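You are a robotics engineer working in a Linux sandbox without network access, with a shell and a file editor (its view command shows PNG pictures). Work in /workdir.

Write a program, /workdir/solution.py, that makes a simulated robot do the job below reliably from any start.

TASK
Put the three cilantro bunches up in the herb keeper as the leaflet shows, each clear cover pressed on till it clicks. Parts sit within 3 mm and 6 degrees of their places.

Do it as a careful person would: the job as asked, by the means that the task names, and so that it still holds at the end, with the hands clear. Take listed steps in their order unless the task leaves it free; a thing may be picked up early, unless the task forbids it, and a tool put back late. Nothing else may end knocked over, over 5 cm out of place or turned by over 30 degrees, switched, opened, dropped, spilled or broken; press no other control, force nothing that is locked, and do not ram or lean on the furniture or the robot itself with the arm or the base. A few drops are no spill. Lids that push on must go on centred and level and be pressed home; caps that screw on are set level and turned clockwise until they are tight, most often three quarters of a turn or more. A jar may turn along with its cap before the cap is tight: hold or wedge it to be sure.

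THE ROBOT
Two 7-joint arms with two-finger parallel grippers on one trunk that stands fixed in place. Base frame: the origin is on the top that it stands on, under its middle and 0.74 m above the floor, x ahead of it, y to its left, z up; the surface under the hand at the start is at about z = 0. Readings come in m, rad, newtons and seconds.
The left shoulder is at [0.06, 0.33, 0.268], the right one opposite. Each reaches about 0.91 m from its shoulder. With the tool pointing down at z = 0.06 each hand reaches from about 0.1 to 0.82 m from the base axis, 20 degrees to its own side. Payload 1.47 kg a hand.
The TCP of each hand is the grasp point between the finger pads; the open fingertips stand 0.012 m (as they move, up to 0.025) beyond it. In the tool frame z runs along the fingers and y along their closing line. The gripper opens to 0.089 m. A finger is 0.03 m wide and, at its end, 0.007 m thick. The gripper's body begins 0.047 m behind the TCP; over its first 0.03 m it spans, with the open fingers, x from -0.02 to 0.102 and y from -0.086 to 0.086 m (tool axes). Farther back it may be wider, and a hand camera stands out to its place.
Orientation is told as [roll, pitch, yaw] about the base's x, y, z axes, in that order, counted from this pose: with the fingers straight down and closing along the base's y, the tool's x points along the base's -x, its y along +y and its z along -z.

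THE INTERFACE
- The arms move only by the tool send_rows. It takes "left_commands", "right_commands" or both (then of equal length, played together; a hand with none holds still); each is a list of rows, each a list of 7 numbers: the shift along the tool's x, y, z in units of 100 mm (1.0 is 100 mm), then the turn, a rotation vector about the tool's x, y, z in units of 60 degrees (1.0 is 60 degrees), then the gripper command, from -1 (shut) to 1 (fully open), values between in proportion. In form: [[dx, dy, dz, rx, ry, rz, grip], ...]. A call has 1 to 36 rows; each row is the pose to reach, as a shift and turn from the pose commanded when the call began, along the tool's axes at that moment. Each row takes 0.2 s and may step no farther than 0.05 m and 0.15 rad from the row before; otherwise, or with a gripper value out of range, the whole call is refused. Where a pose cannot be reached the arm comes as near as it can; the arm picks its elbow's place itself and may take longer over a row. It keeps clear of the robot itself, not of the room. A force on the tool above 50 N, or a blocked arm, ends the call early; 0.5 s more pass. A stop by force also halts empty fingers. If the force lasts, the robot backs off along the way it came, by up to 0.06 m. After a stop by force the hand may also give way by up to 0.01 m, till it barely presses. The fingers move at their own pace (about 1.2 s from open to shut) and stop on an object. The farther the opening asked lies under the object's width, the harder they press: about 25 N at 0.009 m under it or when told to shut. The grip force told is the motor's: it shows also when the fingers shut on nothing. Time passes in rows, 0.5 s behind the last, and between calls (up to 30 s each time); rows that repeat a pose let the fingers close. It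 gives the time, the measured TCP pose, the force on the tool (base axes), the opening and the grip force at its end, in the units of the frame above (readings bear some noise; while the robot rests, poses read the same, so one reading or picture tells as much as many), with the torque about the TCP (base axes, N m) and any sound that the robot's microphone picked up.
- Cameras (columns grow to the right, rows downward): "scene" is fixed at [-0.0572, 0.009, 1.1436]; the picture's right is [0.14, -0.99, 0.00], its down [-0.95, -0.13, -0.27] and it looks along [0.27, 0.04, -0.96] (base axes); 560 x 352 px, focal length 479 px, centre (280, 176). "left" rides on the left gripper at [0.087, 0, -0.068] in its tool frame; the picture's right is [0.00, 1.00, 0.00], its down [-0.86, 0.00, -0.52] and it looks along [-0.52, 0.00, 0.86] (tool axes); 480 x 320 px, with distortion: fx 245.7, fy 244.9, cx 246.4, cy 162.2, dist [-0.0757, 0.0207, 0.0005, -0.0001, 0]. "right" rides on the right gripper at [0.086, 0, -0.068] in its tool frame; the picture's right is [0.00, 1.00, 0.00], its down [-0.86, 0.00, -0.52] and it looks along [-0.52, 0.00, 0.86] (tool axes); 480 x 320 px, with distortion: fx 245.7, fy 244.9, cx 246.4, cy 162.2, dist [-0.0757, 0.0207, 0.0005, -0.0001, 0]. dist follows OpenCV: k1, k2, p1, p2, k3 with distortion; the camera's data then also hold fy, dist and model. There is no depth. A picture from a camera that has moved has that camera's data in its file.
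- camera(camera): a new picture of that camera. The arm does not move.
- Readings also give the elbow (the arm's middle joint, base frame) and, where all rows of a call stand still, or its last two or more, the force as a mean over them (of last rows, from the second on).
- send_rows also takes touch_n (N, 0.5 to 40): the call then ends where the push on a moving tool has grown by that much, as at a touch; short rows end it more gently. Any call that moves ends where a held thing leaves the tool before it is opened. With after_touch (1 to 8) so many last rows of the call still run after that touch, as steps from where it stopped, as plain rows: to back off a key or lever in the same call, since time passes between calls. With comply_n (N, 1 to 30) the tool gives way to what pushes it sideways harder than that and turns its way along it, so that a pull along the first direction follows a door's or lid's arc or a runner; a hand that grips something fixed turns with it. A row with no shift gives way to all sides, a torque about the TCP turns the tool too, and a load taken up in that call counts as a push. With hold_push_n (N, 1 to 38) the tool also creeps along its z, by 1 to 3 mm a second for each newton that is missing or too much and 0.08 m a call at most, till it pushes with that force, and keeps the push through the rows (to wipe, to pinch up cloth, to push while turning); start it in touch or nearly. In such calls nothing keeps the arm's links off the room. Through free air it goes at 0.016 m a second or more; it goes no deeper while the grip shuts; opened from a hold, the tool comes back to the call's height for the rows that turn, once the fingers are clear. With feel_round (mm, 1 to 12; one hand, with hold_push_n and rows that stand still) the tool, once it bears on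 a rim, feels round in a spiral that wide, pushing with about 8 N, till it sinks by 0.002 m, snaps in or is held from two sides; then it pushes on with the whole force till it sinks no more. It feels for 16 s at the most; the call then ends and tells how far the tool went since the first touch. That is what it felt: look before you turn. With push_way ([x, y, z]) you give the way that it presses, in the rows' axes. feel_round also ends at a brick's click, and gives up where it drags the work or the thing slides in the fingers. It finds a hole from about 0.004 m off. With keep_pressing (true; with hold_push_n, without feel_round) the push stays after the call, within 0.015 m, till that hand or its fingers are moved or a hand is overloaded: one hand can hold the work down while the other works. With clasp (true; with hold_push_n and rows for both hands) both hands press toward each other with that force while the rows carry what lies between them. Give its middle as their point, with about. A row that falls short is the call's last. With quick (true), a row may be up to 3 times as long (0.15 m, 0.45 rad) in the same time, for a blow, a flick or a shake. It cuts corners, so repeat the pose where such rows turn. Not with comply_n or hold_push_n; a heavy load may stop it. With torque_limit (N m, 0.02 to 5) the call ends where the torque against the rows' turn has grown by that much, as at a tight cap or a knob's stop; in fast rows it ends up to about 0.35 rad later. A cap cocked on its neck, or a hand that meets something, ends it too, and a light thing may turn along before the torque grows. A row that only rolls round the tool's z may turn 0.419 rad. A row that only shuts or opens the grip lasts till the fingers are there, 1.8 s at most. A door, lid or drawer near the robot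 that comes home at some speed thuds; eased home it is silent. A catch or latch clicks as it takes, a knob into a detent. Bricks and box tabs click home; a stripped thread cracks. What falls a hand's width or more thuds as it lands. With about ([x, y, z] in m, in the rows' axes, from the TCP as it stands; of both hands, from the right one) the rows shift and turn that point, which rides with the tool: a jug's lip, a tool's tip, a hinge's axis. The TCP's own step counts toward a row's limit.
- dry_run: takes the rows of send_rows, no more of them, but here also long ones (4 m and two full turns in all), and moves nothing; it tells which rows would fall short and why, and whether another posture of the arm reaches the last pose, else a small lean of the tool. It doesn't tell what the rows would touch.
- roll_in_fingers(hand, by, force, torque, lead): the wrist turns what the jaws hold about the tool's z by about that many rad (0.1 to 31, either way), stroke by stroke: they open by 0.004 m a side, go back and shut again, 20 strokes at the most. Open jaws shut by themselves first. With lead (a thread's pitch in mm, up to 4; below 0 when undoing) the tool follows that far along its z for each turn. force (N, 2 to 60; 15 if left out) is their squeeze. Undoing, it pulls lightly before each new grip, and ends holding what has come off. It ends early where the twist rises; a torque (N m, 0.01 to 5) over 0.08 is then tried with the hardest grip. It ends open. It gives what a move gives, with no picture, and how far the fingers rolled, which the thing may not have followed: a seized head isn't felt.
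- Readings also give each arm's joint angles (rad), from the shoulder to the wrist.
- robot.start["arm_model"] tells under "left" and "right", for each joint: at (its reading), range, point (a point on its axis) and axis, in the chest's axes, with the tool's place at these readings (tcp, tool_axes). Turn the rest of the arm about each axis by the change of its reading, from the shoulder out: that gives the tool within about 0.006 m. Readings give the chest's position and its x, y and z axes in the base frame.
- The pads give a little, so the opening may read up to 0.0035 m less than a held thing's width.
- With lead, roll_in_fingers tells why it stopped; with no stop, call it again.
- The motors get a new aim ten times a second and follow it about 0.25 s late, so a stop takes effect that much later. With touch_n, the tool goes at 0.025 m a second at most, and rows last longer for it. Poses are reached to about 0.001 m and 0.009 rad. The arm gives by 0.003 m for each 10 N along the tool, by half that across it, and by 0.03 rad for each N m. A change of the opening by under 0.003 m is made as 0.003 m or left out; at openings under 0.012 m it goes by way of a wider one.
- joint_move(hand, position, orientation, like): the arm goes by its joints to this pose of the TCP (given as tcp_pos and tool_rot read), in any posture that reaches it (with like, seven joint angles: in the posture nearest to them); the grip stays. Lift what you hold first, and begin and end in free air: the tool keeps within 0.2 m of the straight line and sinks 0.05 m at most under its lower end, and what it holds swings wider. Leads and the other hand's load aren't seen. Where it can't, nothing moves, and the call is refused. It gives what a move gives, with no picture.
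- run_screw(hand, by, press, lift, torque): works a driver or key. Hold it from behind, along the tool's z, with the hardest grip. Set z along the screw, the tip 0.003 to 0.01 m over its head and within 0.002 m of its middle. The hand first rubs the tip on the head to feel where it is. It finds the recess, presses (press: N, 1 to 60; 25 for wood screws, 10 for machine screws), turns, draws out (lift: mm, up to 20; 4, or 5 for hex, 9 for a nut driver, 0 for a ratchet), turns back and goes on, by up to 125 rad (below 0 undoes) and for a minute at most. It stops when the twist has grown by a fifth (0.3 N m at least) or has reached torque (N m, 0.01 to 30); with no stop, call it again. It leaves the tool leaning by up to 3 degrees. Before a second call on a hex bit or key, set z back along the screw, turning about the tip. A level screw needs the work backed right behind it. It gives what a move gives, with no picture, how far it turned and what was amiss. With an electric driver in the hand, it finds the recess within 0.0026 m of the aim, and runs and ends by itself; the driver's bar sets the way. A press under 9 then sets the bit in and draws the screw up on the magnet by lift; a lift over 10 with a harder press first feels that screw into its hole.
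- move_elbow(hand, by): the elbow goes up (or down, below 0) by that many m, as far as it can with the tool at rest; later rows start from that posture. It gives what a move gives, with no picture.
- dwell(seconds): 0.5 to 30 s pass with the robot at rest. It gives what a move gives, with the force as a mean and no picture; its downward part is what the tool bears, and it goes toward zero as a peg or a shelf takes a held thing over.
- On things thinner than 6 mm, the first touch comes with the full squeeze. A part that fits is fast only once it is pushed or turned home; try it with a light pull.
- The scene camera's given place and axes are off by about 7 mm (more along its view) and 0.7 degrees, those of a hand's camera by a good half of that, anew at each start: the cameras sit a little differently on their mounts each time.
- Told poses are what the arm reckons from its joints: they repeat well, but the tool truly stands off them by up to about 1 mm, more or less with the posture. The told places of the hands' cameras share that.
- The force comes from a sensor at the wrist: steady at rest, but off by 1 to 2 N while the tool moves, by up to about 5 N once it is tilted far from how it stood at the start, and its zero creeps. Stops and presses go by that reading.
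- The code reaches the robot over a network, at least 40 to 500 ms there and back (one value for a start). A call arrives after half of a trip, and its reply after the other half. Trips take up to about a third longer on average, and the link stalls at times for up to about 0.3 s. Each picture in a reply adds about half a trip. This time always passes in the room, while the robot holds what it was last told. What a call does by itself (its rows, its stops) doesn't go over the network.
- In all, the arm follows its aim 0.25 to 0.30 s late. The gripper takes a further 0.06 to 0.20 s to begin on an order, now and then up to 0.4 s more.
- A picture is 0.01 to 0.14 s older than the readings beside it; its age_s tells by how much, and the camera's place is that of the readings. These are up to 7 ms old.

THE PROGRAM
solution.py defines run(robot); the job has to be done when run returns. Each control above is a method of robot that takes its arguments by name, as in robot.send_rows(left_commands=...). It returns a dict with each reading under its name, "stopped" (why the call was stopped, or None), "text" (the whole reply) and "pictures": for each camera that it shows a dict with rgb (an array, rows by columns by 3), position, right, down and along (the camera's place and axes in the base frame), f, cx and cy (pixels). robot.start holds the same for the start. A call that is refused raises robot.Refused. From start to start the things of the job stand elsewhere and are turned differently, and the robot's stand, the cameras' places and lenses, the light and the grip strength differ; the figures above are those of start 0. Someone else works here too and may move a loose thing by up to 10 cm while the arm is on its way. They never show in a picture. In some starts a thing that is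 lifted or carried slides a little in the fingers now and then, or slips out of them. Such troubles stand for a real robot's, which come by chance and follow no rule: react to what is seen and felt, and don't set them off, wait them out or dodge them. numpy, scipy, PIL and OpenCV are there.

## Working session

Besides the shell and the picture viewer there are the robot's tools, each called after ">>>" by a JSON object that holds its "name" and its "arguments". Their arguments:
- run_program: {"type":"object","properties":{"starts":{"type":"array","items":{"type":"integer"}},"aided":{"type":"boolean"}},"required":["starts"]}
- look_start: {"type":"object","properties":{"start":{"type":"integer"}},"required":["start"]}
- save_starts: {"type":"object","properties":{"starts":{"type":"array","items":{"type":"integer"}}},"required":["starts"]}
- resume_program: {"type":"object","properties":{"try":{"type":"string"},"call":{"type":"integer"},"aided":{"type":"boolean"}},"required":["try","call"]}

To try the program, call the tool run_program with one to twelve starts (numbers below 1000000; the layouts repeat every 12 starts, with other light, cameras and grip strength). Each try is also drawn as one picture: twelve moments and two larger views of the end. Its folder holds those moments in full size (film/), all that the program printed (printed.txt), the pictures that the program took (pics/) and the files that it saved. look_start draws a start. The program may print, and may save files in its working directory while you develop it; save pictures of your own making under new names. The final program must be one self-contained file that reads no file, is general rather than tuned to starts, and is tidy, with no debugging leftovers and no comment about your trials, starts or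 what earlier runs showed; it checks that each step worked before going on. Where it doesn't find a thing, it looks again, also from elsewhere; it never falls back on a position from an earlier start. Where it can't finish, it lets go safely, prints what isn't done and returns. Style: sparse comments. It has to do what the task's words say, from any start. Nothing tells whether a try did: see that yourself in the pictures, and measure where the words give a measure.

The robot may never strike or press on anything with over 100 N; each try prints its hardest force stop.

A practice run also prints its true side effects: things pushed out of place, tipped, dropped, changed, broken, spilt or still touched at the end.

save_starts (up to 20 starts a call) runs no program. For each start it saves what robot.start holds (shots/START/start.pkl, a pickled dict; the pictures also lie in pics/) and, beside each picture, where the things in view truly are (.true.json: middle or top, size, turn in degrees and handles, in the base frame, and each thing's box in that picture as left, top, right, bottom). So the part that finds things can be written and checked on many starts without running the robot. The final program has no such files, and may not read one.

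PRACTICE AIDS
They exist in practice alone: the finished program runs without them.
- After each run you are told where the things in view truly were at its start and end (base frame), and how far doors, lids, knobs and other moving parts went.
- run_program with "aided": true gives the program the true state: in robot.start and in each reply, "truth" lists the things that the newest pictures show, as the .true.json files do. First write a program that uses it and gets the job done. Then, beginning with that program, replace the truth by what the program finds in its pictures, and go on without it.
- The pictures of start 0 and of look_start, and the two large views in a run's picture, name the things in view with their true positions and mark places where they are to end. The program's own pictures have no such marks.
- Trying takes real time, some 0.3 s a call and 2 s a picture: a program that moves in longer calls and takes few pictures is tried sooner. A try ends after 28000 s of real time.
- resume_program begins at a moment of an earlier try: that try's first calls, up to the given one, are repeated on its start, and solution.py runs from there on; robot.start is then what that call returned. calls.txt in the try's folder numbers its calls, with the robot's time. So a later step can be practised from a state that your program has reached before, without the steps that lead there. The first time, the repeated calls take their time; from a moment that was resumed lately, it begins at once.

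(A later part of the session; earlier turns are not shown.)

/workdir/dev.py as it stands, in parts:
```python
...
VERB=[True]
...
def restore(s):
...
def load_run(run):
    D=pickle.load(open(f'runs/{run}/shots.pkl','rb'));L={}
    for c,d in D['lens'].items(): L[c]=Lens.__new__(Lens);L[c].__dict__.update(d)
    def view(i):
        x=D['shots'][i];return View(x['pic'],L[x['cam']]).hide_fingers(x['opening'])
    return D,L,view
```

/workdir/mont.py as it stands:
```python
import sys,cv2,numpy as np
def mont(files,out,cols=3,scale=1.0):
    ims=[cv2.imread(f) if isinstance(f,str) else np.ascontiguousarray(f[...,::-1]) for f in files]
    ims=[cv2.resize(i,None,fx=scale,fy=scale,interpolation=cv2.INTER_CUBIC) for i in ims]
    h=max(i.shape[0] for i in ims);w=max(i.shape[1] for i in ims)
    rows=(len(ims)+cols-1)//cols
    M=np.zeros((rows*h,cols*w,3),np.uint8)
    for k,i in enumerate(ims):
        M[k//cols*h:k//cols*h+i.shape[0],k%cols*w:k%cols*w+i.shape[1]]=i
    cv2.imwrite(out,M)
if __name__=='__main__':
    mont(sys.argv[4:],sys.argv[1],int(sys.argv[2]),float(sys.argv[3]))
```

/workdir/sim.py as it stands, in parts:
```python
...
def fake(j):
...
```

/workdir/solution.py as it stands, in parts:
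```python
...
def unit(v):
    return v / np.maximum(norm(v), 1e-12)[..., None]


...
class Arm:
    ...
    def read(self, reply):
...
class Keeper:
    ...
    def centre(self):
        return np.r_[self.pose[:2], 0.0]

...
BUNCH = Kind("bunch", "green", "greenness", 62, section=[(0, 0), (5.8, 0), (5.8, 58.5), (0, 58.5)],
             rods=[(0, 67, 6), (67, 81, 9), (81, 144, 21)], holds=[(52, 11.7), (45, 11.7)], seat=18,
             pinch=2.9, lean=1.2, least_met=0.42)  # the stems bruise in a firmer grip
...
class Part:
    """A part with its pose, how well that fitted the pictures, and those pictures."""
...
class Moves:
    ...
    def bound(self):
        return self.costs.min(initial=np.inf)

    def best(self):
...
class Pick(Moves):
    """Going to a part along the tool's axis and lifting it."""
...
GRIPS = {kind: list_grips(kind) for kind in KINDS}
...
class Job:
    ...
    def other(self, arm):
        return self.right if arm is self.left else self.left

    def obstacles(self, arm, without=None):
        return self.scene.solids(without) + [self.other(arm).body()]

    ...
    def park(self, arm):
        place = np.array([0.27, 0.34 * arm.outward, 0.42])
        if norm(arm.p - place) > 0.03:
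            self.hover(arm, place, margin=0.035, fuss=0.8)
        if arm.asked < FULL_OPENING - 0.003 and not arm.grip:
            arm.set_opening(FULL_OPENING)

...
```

View /workdir/runs/045_start288/pics/510_right.png

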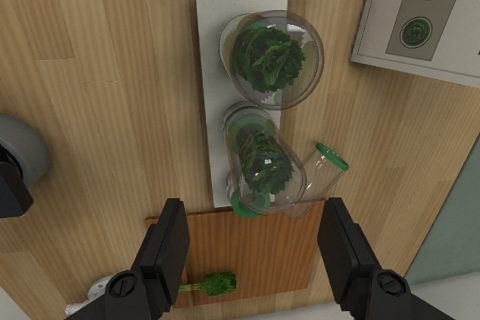

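```bash
cd /workdir; grep -n "^BUNCH\|^LEANS\|^ROLLS" -A4 solution.py | head -30; cat dev.py | sed -n 1,20p; cat > t19.py <<'EOF'
exec(open('sim.py').read().split("if __name__")[0])
D=load_run('041_start252')[0]
print([sum(len(k) for k in s['slots']) for s in D['snaps']])
D=load_run('035_start252')[0]
print([sum(len(k) for k in s['slots']) for s in D['snaps']])
s=[s for s in D['snaps'] if sum(len(k) for k in s['slots'])==8][0]
j=fake(restore(s));VERB[0]=False
print([(p.kind.name,p.centre.round(3),p.axis.round(2)) for p in j.scene.loose])
j.scene.loose=[p for p in j.scene.loose if p.kind is not BUNCH]
ax=unit(np.array([1,0.0,0.05]));mid=np.array([0.211,-0.291,0.03])
part=Part(BUNCH,mid-ax*(BUNCH.high+BUNCH.low)/2,ax);j.scene.loose.append(part)
print(part.centre,BUNCH.low,BUNCH.high,BUNCH.holds)
for arm in (j.right,j.left):
    j.park(j.other(arm));obs=j.obstacles(arm,part)
    t=time.time();res=[]
    for g in GRIPS[BUNCH]:
        pk=Pick(arm,obs,part,g)
        b=pk.best() if np.isfinite(pk.bound()) else None
        print(arm.side,round(float(g.cost),2),g.width,g.held.axis.round(1).tolist(),g.held.centre.round(3),round(float(pk.bound()),2),b and round(float(b.cost),2))
    print('%.0fs'%(time.time()-t),flush=True)
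EOF
timeout 100 python3 t19.py
```

```text
1008:BUNCH = Kind("bunch", "green", "greenness", 62, section=[(0, 0), (5.8, 0), (5.8, 58.5), (0, 58.5)],
1009-             rods=[(0, 67, 6), (67, 81, 9), (81, 144, 21)], holds=[(52, 11.7), (45, 11.7)], seat=18,
1010-             pinch=2.9, lean=1.2, least_met=0.42)  # the stems bruise in a firmer grip
1011-COVER = Kind("cover", "ring", "greenness", 3.5, section=[(27, 0), (28, 0), (28, 7), (27, 7)],
1012-             rods=[(0, 106, 28), (106, 112, 24)], holds=[(72, 55), (88, 55), (56, 55), (40, 55)], seat=62,
--
1293:ROLLS = np.radians(np.arange(0, 360, 10))
1294:LEANS = np.radians([15, 30, 45, 55, 65, 75, 90, 105, 120, 135, 150])
1295-
1296-
1297-class Grip:
1298-    """A part as it sits between the fingers, in the tool frame."""
import sys,time,pickle,glob,json
for f in sorted(glob.glob('src/*.py')): exec(compile(open(f).read(),f,'exec'))
np.set_printoptions(precision=4,suppress=True,linewidth=170)
from mont import mont
VERB=[True]
def log(*a):
    if VERB[0]: print(*[np.round(x,4).tolist() if isinstance(x,np.ndarray) else round(float(x),4) if isinstance(x,(float,np.floating)) else x for x in a])
report=report_part=lambda *a:None
def things(r):
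    T=r['truth'];return T['things'] if isinstance(T,dict) else T
def load(s,run='007'):
    S=pickle.load(open(f'runs/{run}_start{s}/shots.pkl','rb'));st=pickle.load(open(f'shots/{s}/start.pkl','rb'))
    L={c:Arm(type('R',(),{'start':st}),c).lens for c in SIDES};sc=st['pictures']['scene'];L['scene']=Lens(sc)
    pose,q=find_keeper(View(sc,L['scene']),[.35,0],[.15,.2],np.radians([-3,0,3]));pose,q=find_keeper(View(S[0]['pic'],L['right']),pose,[.04,.04],pose[2]+np.radians([-4,-2,0,2,4]));K=Keeper(pose)
    for c in ('right','left'): calibrate(K,L[c],[x['pic'] for x in S if x['cam']==c and x['tag']=='cal'])
    for x in S:
        x['view']=View(x['pic'],L[x['cam']])
        if x['cam']!='scene': x['view'].hide_fingers(.0888)
    return S,K,L
def draw(v,pts,centre=None,half=60,K=4,img=None):
[]
[0, 1, 2, 3, 4, 5, 6, 7, 8, 9, 10, 11]
[('cover', array([ 0.383, -0.423,  0.036]), array([-0.34,  0.94,  0.  ])), ('bunch', array([ 0.23 , -0.34 ,  0.029]), array([ 1., -0.,  0.])), ('cover', array([ 0.426, -0.036,  0.028]), array([-0.57, -0.82,  0.01])), ('cover', array([ 0.441, -0.185,  0.037]), array([-1.  , -0.08, -0.01]))]
[ 0.201  -0.291   0.0295] -0.062 0.082 [[-0.01    0.0117]
 [-0.017   0.0117]]
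right 0.0 0.011699999999999999 [-0.9, 0.0, -0.4] [-0.009  0.     0.004] inf None
right 0.01 0.011699999999999999 [-1.0, 0.0, -0.3] [-0.01   0.     0.005] inf None
right 0.1 0.011699999999999999 [-1.0, 0.0, -0.0] [-0.01   0.     0.008] inf None
right 0.21 0.011699999999999999 [-1.0, 0.0, -0.3] [-0.01  0.    0.01] inf None
right 0.25 0.011699999999999999 [0.9, 0.0, -0.4] [0.009 0.    0.004] inf None
right 0.26 0.011699999999999999 [1.0, 0.0, -0.3] [0.01  0.    0.005] inf None
right 0.28 0.011699999999999999 [-1.0, 0.0, 0.3] [-0.01   0.     0.011] inf None
right 0.3 0.011699999999999999 [-1.0, 0.0, -0.0] [-0.01   0.     0.013] inf None
right 0.3 0.011699999999999999 [-0.9, 0.0, -0.4] [-0.015  0.     0.001] inf None
right 0.31 0.011699999999999999 [-1.0, 0.0, -0.3] [-0.016  0.     0.004] inf None
right 0.34 0.011699999999999999 [-0.8, 0.0, -0.6] [-0.014  0.    -0.002] inf None
right 0.35 0.011699999999999999 [1.0, 0.0, -0.0] [0.01  0.    0.008] inf None
right 0.4 0.011699999999999999 [-1.0, 0.0, -0.0] [-0.017  0.     0.008] inf None
right 0.46 0.011699999999999999 [1.0, 0.0, -0.3] [0.01 0.   0.01] inf None
right 0.48 0.011699999999999999 [-1.0, 0.0, 0.3] [-0.01   0.     0.016] inf None
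right 0.5 0.011699999999999999 [-0.9, 0.0, -0.4] [-0.015  0.     0.006] inf None
right 0.51 0.011699999999999999 [-1.0, 0.0, -0.3] [-0.016  0.     0.009] inf None
right 0.53 0.011699999999999999 [1.0, 0.0, 0.3] [0.01  0.    0.011] inf None
right 0.54 0.011699999999999999 [-0.8, 0.0, -0.6] [-0.014  0.     0.003] inf None
right 0.55 0.011699999999999999 [1.0, 0.0, -0.0] [0.01  0.    0.013] inf None
right 0.56 0.011699999999999999 [1.0, 0.0, -0.3] [0.016 0.    0.004] inf None
right 0.56 0.011699999999999999 [-0.9, 0.0, 0.5] [-0.009  0.     0.013] inf None
right 0.58 0.011699999999999999 [-1.0, 0.0, 0.3] [-0.016  0.     0.012] inf None
right 0.6 0.011699999999999999 [-1.0, 0.0, -0.0] [-0.017  0.     0.013] inf None
right 0.65 0.011699999999999999 [1.0, 0.0, -0.0] [0.017 0.    0.008] inf None
right 0.65 0.011699999999999999 [-0.9, 0.0, -0.4] [-0.009  0.     0.013] inf None
right 0.66 0.011699999999999999 [-1.0, 0.0, -0.3] [-0.01   0.     0.014] inf None
right 0.73 0.011699999999999999 [1.0, 0.0, 0.3] [0.01  0.    0.016] inf None
right 0.74 0.011699999999999999 [-1.0, 0.0, -0.0] [-0.01   0.     0.017] inf None
right 0.75 0.011699999999999999 [0.9, 0.0, -0.4] [0.015 0.    0.006] inf None
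right 0.76 0.011699999999999999 [1.0, 0.0, -0.3] [0.016 0.    0.009] inf None
right 0.78 0.011699999999999999 [-1.0, 0.0, 0.3] [-0.016  0.     0.017] inf None
right 0.81 0.011699999999999999 [0.9, 0.0, 0.5] [0.009 0.    0.013] inf None
right 0.83 0.011699999999999999 [1.0, 0.0, 0.3] [0.016 0.    0.012] inf None
right 0.85 0.011699999999999999 [1.0, 0.0, -0.0] [0.017 0.    0.013] inf None
right 0.86 0.011699999999999999 [-0.9, 0.0, 0.5] [-0.015  0.     0.016] inf None
right 0.9 0.011699999999999999 [0.9, 0.0, -0.4] [0.009 0.    0.013] inf None
right 0.91 0.011699999999999999 [1.0, 0.0, -0.3] [0.01  0.    0.014] inf None
right 0.93 0.011699999999999999 [-1.0, 0.0, 0.3] [-0.01  0.    0.02] inf None
right 0.95 0.011699999999999999 [-0.9, 0.0, -0.4] [-0.015  0.     0.01 ] inf None
right 0.96 0.011699999999999999 [-1.0, 0.0, -0.3] [-0.016  0.     0.013] inf None
right 0.99 0.011699999999999999 [-0.8, 0.0, -0.6] [-0.014  0.     0.007] inf None
right 0.99 0.011699999999999999 [1.0, 0.0, -0.0] [0.01  0.    0.017] inf None
right 1.03 0.011699999999999999 [1.0, 0.0, 0.3] [0.016 0.    0.017] inf None
right 1.04 0.011699999999999999 [-1.0, 0.0, -0.0] [-0.017  0.     0.017] inf None
right 1.06 0.011699999999999999 [-0.9, 0.0, 0.5] [-0.015  0.     0.021] inf None
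right 1.11 0.011699999999999999 [0.9, 0.0, 0.5] [0.015 0.    0.016] inf None
right 1.16 0.011699999999999999 [-1.0, 0.0, -0.3] [-0.01   0.     0.017] 1.31 None
right 1.18 0.011699999999999999 [1.0, 0.0, 0.3] [0.01 0.   0.02] inf None
right 1.2 0.011699999999999999 [0.9, 0.0, -0.4] [0.015 0.    0.01 ] inf None
right 1.21 0.011699999999999999 [1.0, 0.0, -0.3] [0.016 0.    0.013] inf None
right 1.21 0.011699999999999999 [-0.9, 0.0, 0.5] [-0.009  0.     0.022] inf None
right 1.23 0.011699999999999999 [-1.0, 0.0, 0.3] [-0.016  0.     0.021] inf None
right 1.24 0.011699999999999999 [-0.7, 0.0, 0.7] [-0.012  0.     0.02 ] inf None
right 1.24 0.011699999999999999 [0.8, 0.0, -0.6] [0.014 0.    0.007] inf None
right 1.25 0.011699999999999999 [-1.0, 0.0, -0.0] [-0.01  0.    0.02] 1.19 None
right 1.29 0.011699999999999999 [1.0, 0.0, -0.0] [0.017 0.    0.017] inf None
right 1.31 0.011699999999999999 [0.9, 0.0, 0.5] [0.015 0.    0.021] inf None
right 1.41 0.011699999999999999 [1.0, 0.0, -0.3] [0.01  0.    0.017] 1.18 None
right 1.43 0.011699999999999999 [-1.0, 0.0, 0.3] [-0.01   0.     0.023] inf None
right 1.44 0.011699999999999999 [-0.7, 0.0, 0.7] [-0.012  0.     0.025] inf None
right 1.46 0.011699999999999999 [-0.9, 0.0, -0.4] [-0.015  0.     0.013] inf None
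right 1.46 0.011699999999999999 [0.9, 0.0, 0.5] [0.009 0.    0.022] inf None
right 1.46 0.011699999999999999 [-1.0, 0.0, -0.3] [-0.016  0.     0.016] inf None
right 1.48 0.011699999999999999 [1.0, 0.0, 0.3] [0.016 0.    0.021] inf None
right 1.49 0.011699999999999999 [0.7, 0.0, 0.7] [0.012 0.    0.02 ] inf None
right 1.49 0.011699999999999999 [-0.8, 0.0, -0.6] [-0.014  0.     0.01 ] inf None
right 1.5 0.011699999999999999 [1.0, 0.0, -0.0] [0.01 0.   0.02] 1.02 None
right 1.51 0.011699999999999999 [-0.9, 0.0, 0.5] [-0.015  0.     0.025] inf None
right 1.55 0.011699999999999999 [-1.0, 0.0, -0.0] [-0.017  0.     0.02 ] 1.21 None
right 1.58 0.011699999999999999 [-0.7, 0.0, 0.7] [-0.007  0.     0.024] inf None
right 1.61 0.011699999999999999 [-0.5, 0.0, 0.9] [-0.005  0.     0.022] inf None
right 1.68 0.011699999999999999 [1.0, 0.0, 0.3] [0.01  0.    0.023] inf None
right 1.69 0.011699999999999999 [0.7, 0.0, 0.7] [0.012 0.    0.025] inf None
right 1.71 0.011699999999999999 [0.9, 0.0, -0.4] [0.015 0.    0.013] inf None
right 1.71 0.011699999999999999 [-0.5, 0.0, 0.9] [-0.008  0.     0.023] inf None
right 1.71 0.011699999999999999 [1.0, 0.0, -0.3] [0.016 0.    0.016] inf None
right 1.71 0.011699999999999999 [-0.9, 0.0, 0.5] [-0.009  0.     0.025] inf None
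right 1.73 0.011699999999999999 [-1.0, 0.0, 0.3] [-0.016  0.     0.024] inf None
right 1.74 0.011699999999999999 [0.8, 0.0, -0.6] [0.014 0.    0.01 ] inf None
right 1.76 0.011699999999999999 [0.9, 0.0, 0.5] [0.015 0.    0.025] inf None
right 1.8 0.011699999999999999 [1.0, 0.0, -0.0] [0.017 0.    0.02 ] 1.04 None
right 1.83 0.011699999999999999 [0.7, 0.0, 0.7] [0.007 0.    0.024] inf None
right 1.86 0.011699999999999999 [0.5, 0.0, 0.9] [0.005 0.    0.022] inf None
right 1.88 0.011699999999999999 [-0.7, 0.0, 0.7] [-0.012  0.     0.029] inf None
right 1.91 0.011699999999999999 [-0.5, 0.0, 0.9] [-0.008  0.     0.028] inf None
right 1.96 0.011699999999999999 [0.5, 0.0, 0.9] [0.008 0.    0.023] inf None
right 1.96 0.011699999999999999 [0.9, 0.0, 0.5] [0.009 0.    0.025] inf None
right 1.98 0.011699999999999999 [1.0, 0.0, 0.3] [0.016 0.    0.024] inf None
right 2.01 0.011699999999999999 [-0.9, 0.0, 0.5] [-0.015  0.     0.028] inf None
right 2.06 0.011699999999999999 [-0.5, 0.0, 0.9] [-0.005  0.     0.026] inf None
right 2.09 0.011699999999999999 [-0.7, 0.0, 0.7] [-0.007  0.     0.027] inf None
right 2.13 0.011699999999999999 [0.7, 0.0, 0.7] [0.012 0.    0.029] inf None
right 2.16 0.011699999999999999 [0.5, 0.0, 0.9] [0.008 0.    0.028] inf None
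right 2.26 0.011699999999999999 [0.9, 0.0, 0.5] [0.015 0.    0.028] inf None
right 2.31 0.011699999999999999 [0.5, 0.0, 0.9] [0.005 0.    0.026] inf None
right 2.34 0.011699999999999999 [0.7, 0.0, 0.7] [0.007 0.    0.027] inf None
right 2.36 0.011699999999999999 [-0.5, 0.0, 0.9] [-0.008  0.     0.032] inf None
right 2.39 0.011699999999999999 [-0.7, 0.0, 0.7] [-0.012  0.     0.032] inf None
right 2.56 0.011699999999999999 [-0.5, 0.0, 0.9] [-0.005  0.     0.029] inf None
right 2.61 0.011699999999999999 [0.5, 0.0, 0.9] [0.008 0.    0.032] inf None
right 2.64 0.011699999999999999 [0.7, 0.0, 0.7] [0.012 0.    0.032] inf None
right 2.81 0.011699999999999999 [0.5, 0.0, 0.9] [0.005 0.    0.029] inf None
right 2.86 0.011699999999999999 [-0.5, 0.0, 0.9] [-0.008  0.     0.035] inf None
right 3.11 0.011699999999999999 [0.5, 0.0, 0.9] [0.008 0.    0.035] inf None
0s
left 0.0 0.011699999999999999 [-0.9, 0.0, -0.4] [-0.009  0.     0.004] inf None
left 0.01 0.011699999999999999 [-1.0, 0.0, -0.3] [-0.01   0.     0.005] inf None
left 0.1 0.011699999999999999 [-1.0, 0.0, -0.0] [-0.01   0.     0.008] inf None
left 0.21 0.011699999999999999 [-1.0, 0.0, -0.3] [-0.01  0.    0.01] inf None
left 0.25 0.011699999999999999 [0.9, 0.0, -0.4] [0.009 0.    0.004] inf None
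left 0.26 0.011699999999999999 [1.0, 0.0, -0.3] [0.01  0.    0.005] inf None
left 0.28 0.011699999999999999 [-1.0, 0.0, 0.3] [-0.01   0.     0.011] inf None
left 0.3 0.011699999999999999 [-1.0, 0.0, -0.0] [-0.01   0.     0.013] inf None
left 0.3 0.011699999999999999 [-0.9, 0.0, -0.4] [-0.015  0.     0.001] inf None
left 0.31 0.011699999999999999 [-1.0, 0.0, -0.3] [-0.016  0.     0.004] inf None
left 0.34 0.011699999999999999 [-0.8, 0.0, -0.6] [-0.014  0.    -0.002] inf None
left 0.35 0.011699999999999999 [1.0, 0.0, -0.0] [0.01  0.    0.008] inf None
left 0.4 0.011699999999999999 [-1.0, 0.0, -0.0] [-0.017  0.     0.008] inf None
left 0.46 0.011699999999999999 [1.0, 0.0, -0.3] [0.01 0.   0.01] inf None
left 0.48 0.011699999999999999 [-1.0, 0.0, 0.3] [-0.01   0.     0.016] inf None
left 0.5 0.011699999999999999 [-0.9, 0.0, -0.4] [-0.015  0.     0.006] inf None
left 0.51 0.011699999999999999 [-1.0, 0.0, -0.3] [-0.016  0.     0.009] inf None
left 0.53 0.011699999999999999 [1.0, 0.0, 0.3] [0.01  0.    0.011] inf None
left 0.54 0.011699999999999999 [-0.8, 0.0, -0.6] [-0.014  0.     0.003] inf None
left 0.55 0.011699999999999999 [1.0, 0.0, -0.0] [0.01  0.    0.013] inf None
left 0.56 0.011699999999999999 [1.0, 0.0, -0.3] [0.016 0.    0.004] inf None
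left 0.56 0.011699999999999999 [-0.9, 0.0, 0.5] [-0.009  0.     0.013] inf None
left 0.58 0.011699999999999999 [-1.0, 0.0, 0.3] [-0.016  0.     0.012] inf None
left 0.6 0.011699999999999999 [-1.0, 0.0, -0.0] [-0.017  0.     0.013] inf None
left 0.65 0.011699999999999999 [1.0, 0.0, -0.0] [0.017 0.    0.008] inf None
left 0.65 0.011699999999999999 [-0.9, 0.0, -0.4] [-0.009  0.     0.013] inf None
left 0.66 0.011699999999999999 [-1.0, 0.0, -0.3] [-0.01   0.     0.014] inf None
left 0.73 0.011699999999999999 [1.0, 0.0, 0.3] [0.01  0.    0.016] inf None
left 0.74 0.011699999999999999 [-1.0, 0.0, -0.0] [-0.01   0.     0.017] inf None
left 0.75 0.011699999999999999 [0.9, 0.0, -0.4] [0.015 0.    0.006] inf None
left 0.76 0.011699999999999999 [1.0, 0.0, -0.3] [0.016 0.    0.009] inf None
left 0.78 0.011699999999999999 [-1.0, 0.0, 0.3] [-0.016  0.     0.017] inf None
left 0.81 0.011699999999999999 [0.9, 0.0, 0.5] [0.009 0.    0.013] inf None
left 0.83 0.011699999999999999 [1.0, 0.0, 0.3] [0.016 0.    0.012] inf None
left 0.85 0.011699999999999999 [1.0, 0.0, -0.0] [0.017 0.    0.013] inf None
left 0.86 0.011699999999999999 [-0.9, 0.0, 0.5] [-0.015  0.     0.016] inf None
left 0.9 0.011699999999999999 [0.9, 0.0, -0.4] [0.009 0.    0.013] inf None
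left 0.91 0.011699999999999999 [1.0, 0.0, -0.3] [0.01  0.    0.014] inf None
left 0.93 0.011699999999999999 [-1.0, 0.0, 0.3] [-0.01  0.    0.02] inf None
left 0.95 0.011699999999999999 [-0.9, 0.0, -0.4] [-0.015  0.     0.01 ] inf None
left 0.96 0.011699999999999999 [-1.0, 0.0, -0.3] [-0.016  0.     0.013] inf None
left 0.99 0.011699999999999999 [-0.8, 0.0, -0.6] [-0.014  0.     0.007] inf None
left 0.99 0.011699999999999999 [1.0, 0.0, -0.0] [0.01  0.    0.017] inf None
left 1.03 0.011699999999999999 [1.0, 0.0, 0.3] [0.016 0.    0.017] inf None
left 1.04 0.011699999999999999 [-1.0, 0.0, -0.0] [-0.017  0.     0.017] inf None
left 1.06 0.011699999999999999 [-0.9, 0.0, 0.5] [-0.015  0.     0.021] inf None
left 1.11 0.011699999999999999 [0.9, 0.0, 0.5] [0.015 0.    0.016] inf None
left 1.16 0.011699999999999999 [-1.0, 0.0, -0.3] [-0.01   0.     0.017] inf None
left 1.18 0.011699999999999999 [1.0, 0.0, 0.3] [0.01 0.   0.02] inf None
left 1.2 0.011699999999999999 [0.9, 0.0, -0.4] [0.015 0.    0.01 ] inf None
left 1.21 0.011699999999999999 [1.0, 0.0, -0.3] [0.016 0.    0.013] inf None
left 1.21 0.011699999999999999 [-0.9, 0.0, 0.5] [-0.009  0.     0.022] inf None
left 1.23 0.011699999999999999 [-1.0, 0.0, 0.3] [-0.016  0.     0.021] inf None
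left 1.24 0.011699999999999999 [-0.7, 0.0, 0.7] [-0.012  0.     0.02 ] inf None
left 1.24 0.011699999999999999 [0.8, 0.0, -0.6] [0.014 0.    0.007] inf None
left 1.25 0.011699999999999999 [-1.0, 0.0, -0.0] [-0.01  0.    0.02] inf None
left 1.29 0.011699999999999999 [1.0, 0.0, -0.0] [0.017 0.    0.017] inf None
left 1.31 0.011699999999999999 [0.9, 0.0, 0.5] [0.015 0.    0.021] inf None
left 1.41 0.011699999999999999 [1.0, 0.0, -0.3] [0.01  0.    0.017] 1.14 None
left 1.43 0.011699999999999999 [-1.0, 0.0, 0.3] [-0.01   0.     0.023] inf None
left 1.44 0.011699999999999999 [-0.7, 0.0, 0.7] [-0.012  0.     0.025] inf None
left 1.46 0.011699999999999999 [-0.9, 0.0, -0.4] [-0.015  0.     0.013] inf None
left 1.46 0.011699999999999999 [0.9, 0.0, 0.5] [0.009 0.    0.022] inf None
left 1.46 0.011699999999999999 [-1.0, 0.0, -0.3] [-0.016  0.     0.016] inf None
left 1.48 0.011699999999999999 [1.0, 0.0, 0.3] [0.016 0.    0.021] inf None
left 1.49 0.011699999999999999 [0.7, 0.0, 0.7] [0.012 0.    0.02 ] inf None
left 1.49 0.011699999999999999 [-0.8, 0.0, -0.6] [-0.014  0.     0.01 ] inf None
left 1.5 0.011699999999999999 [1.0, 0.0, -0.0] [0.01 0.   0.02] 0.99 None
left 1.51 0.011699999999999999 [-0.9, 0.0, 0.5] [-0.015  0.     0.025] inf None
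left 1.55 0.011699999999999999 [-1.0, 0.0, -0.0] [-0.017  0.     0.02 ] inf None
left 1.58 0.011699999999999999 [-0.7, 0.0, 0.7] [-0.007  0.     0.024] inf None
left 1.61 0.011699999999999999 [-0.5, 0.0, 0.9] [-0.005  0.     0.022] inf None
left 1.68 0.011699999999999999 [1.0, 0.0, 0.3] [0.01  0.    0.023] inf None
left 1.69 0.011699999999999999 [0.7, 0.0, 0.7] [0.012 0.    0.025] inf None
left 1.71 0.011699999999999999 [0.9, 0.0, -0.4] [0.015 0.    0.013] inf None
left 1.71 0.011699999999999999 [-0.5, 0.0, 0.9] [-0.008  0.     0.023] inf None
left 1.71 0.011699999999999999 [1.0, 0.0, -0.3] [0.016 0.    0.016] inf None
left 1.71 0.011699999999999999 [-0.9, 0.0, 0.5] [-0.009  0.     0.025] inf None
left 1.73 0.011699999999999999 [-1.0, 0.0, 0.3] [-0.016  0.     0.024] inf None
left 1.74 0.011699999999999999 [0.8, 0.0, -0.6] [0.014 0.    0.01 ] inf None
left 1.76 0.011699999999999999 [0.9, 0.0, 0.5] [0.015 0.    0.025] inf None
left 1.8 0.011699999999999999 [1.0, 0.0, -0.0] [0.017 0.    0.02 ] 1.01 None
left 1.83 0.011699999999999999 [0.7, 0.0, 0.7] [0.007 0.    0.024] inf None
left 1.86 0.011699999999999999 [0.5, 0.0, 0.9] [0.005 0.    0.022] inf None
left 1.88 0.011699999999999999 [-0.7, 0.0, 0.7] [-0.012  0.     0.029] inf None
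left 1.91 0.011699999999999999 [-0.5, 0.0, 0.9] [-0.008  0.     0.028] inf None
left 1.96 0.011699999999999999 [0.5, 0.0, 0.9] [0.008 0.    0.023] inf None
left 1.96 0.011699999999999999 [0.9, 0.0, 0.5] [0.009 0.    0.025] inf None
left 1.98 0.011699999999999999 [1.0, 0.0, 0.3] [0.016 0.    0.024] inf None
left 2.01 0.011699999999999999 [-0.9, 0.0, 0.5] [-0.015  0.     0.028] inf None
left 2.06 0.011699999999999999 [-0.5, 0.0, 0.9] [-0.005  0.     0.026] inf None
left 2.09 0.011699999999999999 [-0.7, 0.0, 0.7] [-0.007  0.     0.027] inf None
left 2.13 0.011699999999999999 [0.7, 0.0, 0.7] [0.012 0.    0.029] inf None
left 2.16 0.011699999999999999 [0.5, 0.0, 0.9] [0.008 0.    0.028] inf None
left 2.26 0.011699999999999999 [0.9, 0.0, 0.5] [0.015 0.    0.028] inf None
left 2.31 0.011699999999999999 [0.5, 0.0, 0.9] [0.005 0.    0.026] inf None
left 2.34 0.011699999999999999 [0.7, 0.0, 0.7] [0.007 0.    0.027] inf None
left 2.36 0.011699999999999999 [-0.5, 0.0, 0.9] [-0.008  0.     0.032] inf None
left 2.39 0.011699999999999999 [-0.7, 0.0, 0.7] [-0.012  0.     0.032] inf None
left 2.56 0.011699999999999999 [-0.5, 0.0, 0.9] [-0.005  0.     0.029] inf None
left 2.61 0.011699999999999999 [0.5, 0.0, 0.9] [0.008 0.    0.032] inf None
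left 2.64 0.011699999999999999 [0.7, 0.0, 0.7] [0.012 0.    0.032] inf None
left 2.81 0.011699999999999999 [0.5, 0.0, 0.9] [0.005 0.    0.029] inf None
left 2.86 0.011699999999999999 [-0.5, 0.0, 0.9] [-0.008  0.     0.035] inf None
left 3.11 0.011699999999999999 [0.5, 0.0, 0.9] [0.008 0.    0.035] inf None
0s
```

>>> {"name": "run_program", "arguments": {"starts": [296,297,298,299,300,301,302,303]}}

```text
start 296: the program ran to its end; ended at 1036 s after 437 calls; force stops 0; side effects: none; picture: runs/046_start296/film.png
truly, at the start (base frame, m): keeper cup middle [0.24, 0.03, 0.026], turned 177.0 degrees; stem holder middle [0.36, 0.105, 0.028], turned 98.0 degrees; cilantro bunch middle [0.292, -0.289, 0.03], turned -90.0 degrees; keeper cup middle [0.222, 0.238, 0.039], turned 63.0 degrees; stem holder middle [0.385, 0.212, 0.028], turned -14.0 degrees; cilantro bunch middle [0.292, -0.364, 0.03], turned -90.0 degrees; keeper cup middle [0.266, 0.422, 0.026], turned -41.0 degrees; stem holder middle [0.427, 0.357, 0.024], turned 91.0 degrees; cilantro bunch middle [0.292, -0.439, 0.03], turned -90.0 degrees; clear cover middle [0.496, -0.14, 0.028], turned 52.0 degrees; clear cover middle [0.432, -0.352, 0.038], turned 166.0 degrees; clear cover middle [0.45, -0.454, 0.066], turned -90.0 degrees; herb keeper leaflet middle [0.601, 0.198, 0.133], turned -78.0 degrees; cup board middle [0.309, 0.222, 0.005], turned -93.0 degrees; herb keeper base middle [0.35, -0.074, 0.016], turned -90.0 degrees; glass lid middle [0.38, 0.73, 0.2], turned -86.0 degrees
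truly, at the end (base frame, m): keeper cup middle [0.349, -0.074, 0.043], turned -144.0 degrees; stem holder middle [0.349, -0.074, 0.064], turned 67.0 degrees; cilantro bunch middle [0.351, -0.157, 0.09], turned 67.0 degrees; keeper cup middle [0.351, -0.159, 0.043], turned 82.0 degrees; stem holder middle [0.351, -0.158, 0.064], turned -56.0 degrees; cilantro bunch middle [0.35, 0.012, 0.09], turned 53.0 degrees; keeper cup middle [0.35, 0.011, 0.043], turned -113.0 degrees; stem holder middle [0.35, 0.011, 0.064], turned 157.0 degrees; cilantro bunch middle [0.35, -0.073, 0.09], turned 40.0 degrees; clear cover middle [0.349, -0.074, 0.118], turned 113.0 degrees; clear cover middle [0.351, -0.159, 0.118], turned 1.0 degrees; clear cover middle [0.35, 0.011, 0.118], turned -69.0 degrees; herb board middle [0.345, -0.364, 0.011], turned -90.0 degrees; cup board middle [0.309, 0.222, 0.005], turned -93.0 degrees
truly, parts that move: top right island unit drawer slides from 0 (shut) to 475 (open) mm: 0 at the start, 0 to 0 on the way, 0 at the end
Done: all three covers clicked.

start 297: the program ran to its end; ended at 1151 s after 518 calls; force stops 0; side effects: none; picture: runs/046_start297/film.png
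truly, at the start (base frame, m): keeper cup middle [0.254, 0.137, 0.039], turned -88.0 degrees; stem holder middle [0.398, 0.114, 0.028], turned 32.0 degrees; cilantro bunch middle [0.3, -0.306, 0.03], turned -92.0 degrees; keeper cup middle [0.23, 0.209, 0.039], turned -176.0 degrees; stem holder middle [0.344, 0.23, 0.028], turned 152.0 degrees; cilantro bunch middle [0.297, -0.381, 0.03], turned -92.0 degrees; keeper cup middle [0.205, 0.311, 0.039], turned 169.0 degrees; stem holder middle [0.37, 0.346, 0.028], turned -78.0 degrees; cilantro bunch middle [0.294, -0.455, 0.03], turned -92.0 degrees; clear cover middle [0.428, -0.269, 0.038], turned -7.0 degrees; clear cover middle [0.42, -0.36, 0.038], turned -109.0 degrees; clear cover middle [0.484, -0.47, 0.038], turned -32.0 degrees; herb keeper leaflet middle [0.605, 0.159, 0.133], turned -82.0 degrees; cup board middle [0.306, 0.229, 0.005], turned -88.0 degrees; herb keeper base middle [0.35, -0.074, 0.016], turned -90.0 degrees; herb board middle [0.35, -0.383, 0.011], turned -92.0 degrees
truly, at the end (base frame, m): keeper cup middle [0.35, -0.159, 0.043], turned -88.0 degrees; stem holder middle [0.35, -0.074, 0.064], turned 34.0 degrees; cilantro bunch middle [0.35, -0.074, 0.09], turned 52.0 degrees; keeper cup middle [0.35, 0.012, 0.043], turned -10.0 degrees; stem holder middle [0.35, 0.012, 0.064], turned 153.0 degrees; cilantro bunch middle [0.351, -0.159, 0.09], turned 69.0 degrees; keeper cup middle [0.35, -0.073, 0.043], turned -111.0 degrees; stem holder middle [0.35, -0.159, 0.064], turned -77.0 degrees; cilantro bunch middle [0.349, 0.012, 0.09], turned 32.0 degrees; clear cover middle [0.35, -0.159, 0.118], turned 1.0 degrees; clear cover middle [0.35, -0.073, 0.118], turned -9.0 degrees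; clear cover middle [0.35, 0.012, 0.118], turned 108.0 degrees; herb board middle [0.35, -0.383, 0.011], turned -92.0 degrees; cup board middle [0.306, 0.229, 0.005], turned -88.0 degrees
Something was heard to fall.
Looking again, as the cup slipped out of the fingers
Looking again, as the cover is not where it was
Looking again, as the cover slipped out of the fingers
Done: all three covers clicked.

start 298: the program ran to its end; ended at 1289 s after 540 calls; force stops 0; side effects: none; picture: runs/046_start298/film.png
truly, at the start (base frame, m): keeper cup middle [0.155, 0.063, 0.026], turned 74.0 degrees; stem holder middle [0.414, 0.121, 0.028], turned 124.0 degrees; cilantro bunch middle [0.292, -0.289, 0.03], turned -90.0 degrees; keeper cup middle [0.285, 0.227, 0.039], turned 155.0 degrees; stem holder middle [0.291, 0.121, 0.028], turned -115.0 degrees; cilantro bunch middle [0.292, -0.364, 0.03], turned -90.0 degrees; keeper cup middle [0.269, 0.395, 0.026], turned 12.0 degrees; stem holder middle [0.404, 0.324, 0.028], turned 18.0 degrees; cilantro bunch middle [0.292, -0.439, 0.03], turned -90.0 degrees; clear cover middle [0.465, -0.233, 0.038], turned -177.0 degrees; clear cover middle [0.478, -0.391, 0.038], turned -139.0 degrees; clear cover middle [0.47, -0.478, 0.038], turned 48.0 degrees; herb keeper base middle [0.35, -0.074, 0.016], turned -90.0 degrees; cup board middle [0.311, 0.216, 0.005], turned -89.0 degrees; herb keeper leaflet middle [0.611, 0.083, 0.133], turned -100.0 degrees; herb board middle [0.345, -0.364, 0.011], turned -90.0 degrees
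truly, at the end (base frame, m): keeper cup middle [0.35, 0.011, 0.043], turned 174.0 degrees; stem holder middle [0.35, -0.158, 0.064], turned 136.0 degrees; cilantro bunch middle [0.349, -0.073, 0.09], turned 47.0 degrees; keeper cup middle [0.35, -0.159, 0.043], turned 156.0 degrees; stem holder middle [0.35, 0.011, 0.064], turned -114.0 degrees; cilantro bunch middle [0.35, -0.16, 0.09], turned 77.0 degrees; keeper cup middle [0.35, -0.073, 0.043], turned -168.0 degrees; stem holder middle [0.35, -0.073, 0.064], turned 16.0 degrees; cilantro bunch middle [0.35, 0.012, 0.09], turned 38.0 degrees; clear cover middle [0.35, -0.073, 0.118], turned -169.0 degrees; clear cover middle [0.35, 0.011, 0.118], turned 131.0 degrees; clear cover middle [0.35, -0.159, 0.118], turned -61.0 degrees; herb board middle [0.345, -0.364, 0.011], turned -90.0 degrees; cup board middle [0.311, 0.216, 0.005], turned -89.0 degrees
truly, parts that move: top right island unit drawer slides from 0 (shut) to 475 (open) mm: 0 at the start, 0 to 0 on the way, 0 at the end; second right island unit drawer slides from 0 (shut) to 475 (open) mm: 0 at the start, 0 to 0 on the way, 0 at the end
Looking again, as the cover is not where it was
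Done: all three covers clicked.

start 299: the program ran to its end; ended at 162 s after 81 calls; force stops 0; side effects: none; picture: runs/046_start299/film.png
truly, at the start (base frame, m): keeper cup middle [0.272, 0.11, 0.039], turned 11.0 degrees; stem holder middle [0.389, 0.108, 0.028], turned -59.0 degrees; cilantro bunch middle [0.292, -0.289, 0.03], turned -90.0 degrees; keeper cup middle [0.217, 0.192, 0.039], turned -110.0 degrees; stem holder middle [0.374, 0.376, 0.024], turned 22.0 degrees; cilantro bunch middle [0.292, -0.364, 0.03], turned -90.0 degrees; keeper cup middle [0.26, 0.416, 0.026], turned 167.0 degrees; stem holder middle [0.345, 0.295, 0.028], turned 89.0 degrees; cilantro bunch middle [0.292, -0.439, 0.03], turned -90.0 degrees; clear cover middle [0.465, -0.262, 0.038], turned 147.0 degrees; clear cover middle [0.438, -0.382, 0.038], turned -174.0 degrees; clear cover middle [0.472, -0.479, 0.038], turned -45.0 degrees; herb keeper base middle [0.35, -0.074, 0.016], turned -90.0 degrees; cup board middle [0.319, 0.228, 0.005], turned -91.0 degrees; herb keeper leaflet middle [0.608, 0.129, 0.133], turned -83.0 degrees
truly, at the end (base frame, m): keeper cup middle [0.272, 0.11, 0.039], turned 11.0 degrees; stem holder middle [0.389, 0.108, 0.028], turned -59.0 degrees; cilantro bunch middle [0.292, -0.289, 0.03], turned -90.0 degrees; keeper cup middle [0.217, 0.192, 0.039], turned -110.0 degrees; stem holder middle [0.374, 0.376, 0.024], turned 22.0 degrees; cilantro bunch middle [0.292, -0.364, 0.03], turned -90.0 degrees; keeper cup middle [0.26, 0.416, 0.026], turned 167.0 degrees; stem holder middle [0.345, 0.295, 0.028], turned 89.0 degrees; cilantro bunch middle [0.292, -0.439, 0.03], turned -90.0 degrees; clear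 cover middle [0.465, -0.262, 0.038], turned 147.0 degrees; clear cover middle [0.438, -0.382, 0.038], turned -174.0 degrees; clear cover middle [0.472, -0.479, 0.038], turned -45.0 degrees; herb board middle [0.345, -0.364, 0.011], turned -90.0 degrees; cup board middle [0.319, 0.228, 0.005], turned -91.0 degrees
Stopped: the keeper base was not seen clearly
Not done: place 1 has no cup; place 2 has no cup; place 3 has no cup

start 300: the program ran to its end; ended at 1096 s after 489 calls; force stops 0; side effects: none; picture: runs/046_start300/film.png
truly, at the start (base frame, m): keeper cup middle [0.159, 0.174, 0.035], turned -28.0 degrees; stem holder middle [0.34, 0.258, 0.028], turned 169.0 degrees; cilantro bunch middle [0.242, -0.189, 0.03], turned -90.0 degrees; keeper cup middle [0.21, 0.326, 0.039], turned -90.0 degrees; stem holder middle [0.317, 0.349, 0.028], turned 136.0 degrees; cilantro bunch middle [0.242, -0.264, 0.03], turned -90.0 degrees; stem holder middle [0.312, 0.477, 0.023], turned 22.0 degrees; cilantro bunch middle [0.242, -0.339, 0.03], turned -90.0 degrees; clear cover middle [0.399, -0.08, 0.028], turned -125.0 degrees; clear cover middle [0.388, -0.171, 0.038], turned -177.0 degrees; clear cover middle [0.371, -0.371, 0.038], turned -159.0 degrees; herb keeper leaflet middle [0.557, 0.289, 0.133], turned -96.0 degrees; cup board middle [0.265, 0.326, 0.005], turned -90.0 degrees; herb keeper base middle [0.3, 0.026, 0.016], turned -90.0 degrees
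truly, at the end (base frame, m): keeper cup middle [0.3, -0.059, 0.043], turned 19.0 degrees; stem holder middle [0.3, -0.059, 0.064], turned 170.0 degrees; cilantro bunch middle [0.3, 0.111, 0.09], turned 76.0 degrees; keeper cup middle [0.3, 0.112, 0.043], turned -78.0 degrees; stem holder middle [0.3, 0.027, 0.064], turned 133.0 degrees; cilantro bunch middle [0.301, 0.027, 0.09], turned 74.0 degrees; keeper cup middle [0.3, 0.027, 0.043], turned 95.0 degrees; stem holder middle [0.3, 0.112, 0.064], turned 165.0 degrees; cilantro bunch middle [0.301, -0.059, 0.09], turned 100.0 degrees; clear cover middle [0.3, -0.059, 0.118], turned 74.0 degrees; clear cover middle [0.3, 0.027, 0.118], turned -59.0 degrees; clear cover middle [0.3, 0.112, 0.118], turned 169.0 degrees; cup board middle [0.265, 0.326, 0.005], turned -90.0 degrees; herb board middle [0.295, -0.264, 0.011], turned -90.0 degrees; herb keeper leaflet middle [0.557, 0.289, 0.133], turned -96.0 degrees
truly, parts that move: top right island unit drawer slides from 0 (shut) to 475 (open) mm: 0 at the start, 0 to 0 on the way, 0 at the end
Done: all three covers clicked.

start 301: the program ran to its end; ended at 1047 s after 494 calls; force stops 0; side effects: none; picture: runs/046_start301/film.png
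truly, at the start (base frame, m): keeper cup middle [0.236, 0.124, 0.039], turned -21.0 degrees; stem holder middle [0.325, 0.099, 0.028], turned 97.0 degrees; cilantro bunch middle [0.3, -0.298, 0.03], turned -90.0 degrees; keeper cup middle [0.26, 0.216, 0.039], turned -93.0 degrees; stem holder middle [0.396, 0.175, 0.028], turned -18.0 degrees; cilantro bunch middle [0.3, -0.373, 0.03], turned -90.0 degrees; keeper cup middle [0.217, 0.319, 0.039], turned 131.0 degrees; stem holder middle [0.414, 0.277, 0.028], turned -21.0 degrees; cilantro bunch middle [0.3, -0.448, 0.03], turned -90.0 degrees; clear cover middle [0.408, -0.287, 0.038], turned 163.0 degrees; clear cover middle [0.45, -0.164, 0.028], turned 89.0 degrees; herb keeper base middle [0.35, -0.074, 0.016], turned -90.0 degrees; herb keeper leaflet middle [0.603, 0.149, 0.133], turned -82.0 degrees; cup board middle [0.315, 0.213, 0.005], turned -93.0 degrees; herb board middle [0.353, -0.373, 0.011], turned -90.0 degrees
truly, at the end (base frame, m): keeper cup middle [0.351, -0.159, 0.043], turned -11.0 degrees; stem holder middle [0.351, -0.16, 0.064], turned 107.0 degrees; cilantro bunch middle [0.35, -0.075, 0.09], turned 60.0 degrees; keeper cup middle [0.35, -0.074, 0.043], turned 178.0 degrees; stem holder middle [0.35, -0.074, 0.064], turned -15.0 degrees; cilantro bunch middle [0.352, -0.161, 0.09], turned 78.0 degrees; keeper cup middle [0.351, 0.012, 0.043], turned 124.0 degrees; stem holder middle [0.351, 0.012, 0.064], turned 4.0 degrees; cilantro bunch middle [0.35, 0.012, 0.09], turned 34.0 degrees; clear cover middle [0.35, -0.074, 0.118], turned 69.0 degrees; clear cover middle [0.351, 0.012, 0.118], turned -168.0 degrees; clear cover middle [0.351, -0.159, 0.118], turned 97.0 degrees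; herb board middle [0.353, -0.373, 0.011], turned -90.0 degrees; cup board middle [0.315, 0.213, 0.005], turned -93.0 degrees
truly, parts that move: top right island unit drawer slides from 0 (shut) to 475 (open) mm: 0 at the start, 0 to 0 on the way, 0 at the end
Looking again, as the cover slipped out of the fingers
Looking again, as the cover could not be gripped
Done: all three covers clicked.

start 302: the program ran to its end; ended at 1141 s after 515 calls; force stops 0; side effects: none; picture: runs/046_start302/film.png
truly, at the start (base frame, m): keeper cup middle [0.227, 0.188, 0.039], turned -113.0 degrees; stem holder middle [0.21, 0.425, 0.024], turned 175.0 degrees; cilantro bunch middle [0.245, -0.26, 0.03], turned -93.0 degrees; keeper cup middle [0.21, 0.276, 0.039], turned -90.0 degrees; stem holder middle [0.289, 0.314, 0.028], turned -16.0 degrees; cilantro bunch middle [0.242, -0.335, 0.03], turned -93.0 degrees; keeper cup middle [0.42, 0.394, 0.026], turned 87.0 degrees; stem holder middle [0.296, 0.387, 0.028], turned -172.0 degrees; cilantro bunch middle [0.239, -0.41, 0.03], turned -93.0 degrees; clear cover middle [0.413, -0.12, 0.028], turned 47.0 degrees; clear cover middle [0.428, -0.314, 0.038], turned 169.0 degrees; clear cover middle [0.422, -0.418, 0.038], turned 62.0 degrees; glass lid middle [0.33, 0.78, 0.2], turned -86.0 degrees; herb keeper leaflet middle [0.536, 0.225, 0.133], turned -96.0 degrees; herb keeper base middle [0.3, -0.024, 0.016], turned -90.0 degrees; ladle middle [0.575, 0.72, 0.204], turned 94.0 degrees
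truly, at the end (base frame, m): keeper cup middle [0.301, -0.108, 0.043], turned -122.0 degrees; stem holder middle [0.3, 0.062, 0.064], turned -105.0 degrees; cilantro bunch middle [0.3, -0.024, 0.09], turned 69.0 degrees; keeper cup middle [0.3, -0.023, 0.043], turned -110.0 degrees; stem holder middle [0.301, -0.108, 0.064], turned -85.0 degrees; cilantro bunch middle [0.302, -0.108, 0.09], turned 96.0 degrees; keeper cup middle [0.3, 0.062, 0.043], turned 4.0 degrees; stem holder middle [0.3, -0.023, 0.064], turned 98.0 degrees; cilantro bunch middle [0.3, 0.061, 0.09], turned 40.0 degrees; clear cover middle [0.3, -0.023, 0.118], turned -21.0 degrees; clear cover middle [0.301, -0.108, 0.118], turned -72.0 degrees; clear cover middle [0.3, 0.062, 0.118], turned 129.0 degrees; herb board middle [0.295, -0.337, 0.011], turned -93.0 degrees; cup board middle [0.265, 0.276, 0.005], turned -90.0 degrees; herb keeper leaflet middle [0.536, 0.225, 0.133], turned -96.0 degrees
Looking again, as the cup could not be gripped
Looking again, as the bunch slipped out of the fingers
Done: all three covers clicked.

start 303: the program ran to its end; ended at 1203 s after 570 calls; force stops 0; side effects: none; picture: runs/046_start303/film.png
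truly, at the start (base frame, m): stem holder middle [0.338, 0.185, 0.028], turned -122.0 degrees; cilantro bunch middle [0.292, -0.289, 0.03], turned -90.0 degrees; keeper cup middle [0.248, 0.253, 0.039], turned -76.0 degrees; stem holder middle [0.414, 0.255, 0.028], turned -92.0 degrees; cilantro bunch middle [0.292, -0.364, 0.03], turned -90.0 degrees; keeper cup middle [0.27, 0.33, 0.039], turned -94.0 degrees; stem holder middle [0.428, 0.321, 0.028], turned -3.0 degrees; cilantro bunch middle [0.292, -0.439, 0.03], turned -90.0 degrees; clear cover middle [0.446, -0.231, 0.037], turned 145.0 degrees; clear cover middle [0.421, -0.461, 0.038], turned -54.0 degrees; herb keeper leaflet middle [0.619, 0.103, 0.133], turned -84.0 degrees; herb keeper base middle [0.35, -0.074, 0.016], turned -90.0 degrees; cup board middle [0.319, 0.237, 0.005], turned -94.0 degrees; glass lid middle [0.38, 0.73, 0.2], turned -86.0 degrees
truly, at the end (base frame, m): keeper cup middle [0.35, 0.011, 0.043], turned 4.0 degrees; stem holder middle [0.35, -0.159, 0.064], turned -122.0 degrees; cilantro bunch middle [0.351, -0.16, 0.09], turned 66.0 degrees; keeper cup middle [0.351, -0.074, 0.043], turned 24.0 degrees; stem holder middle [0.35, 0.012, 0.064], turned -98.0 degrees; cilantro bunch middle [0.352, -0.074, 0.09], turned 87.0 degrees; keeper cup middle [0.35, -0.159, 0.043], turned -25.0 degrees; stem holder middle [0.351, -0.074, 0.064], turned -4.0 degrees; cilantro bunch middle [0.35, 0.012, 0.09], turned 58.0 degrees; clear cover middle [0.35, -0.159, 0.118], turned 14.0 degrees; clear cover middle [0.351, -0.074, 0.118], turned 133.0 degrees; clear cover middle [0.35, 0.011, 0.118], turned -48.0 degrees; herb board middle [0.345, -0.364, 0.011], turned -90.0 degrees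; cup board middle [0.319, 0.237, 0.005], turned -94.0 degrees
Looking again, as the cover is not where it was
Looking again, as the cover does not show between the fingers
Done: all three covers clicked.
```

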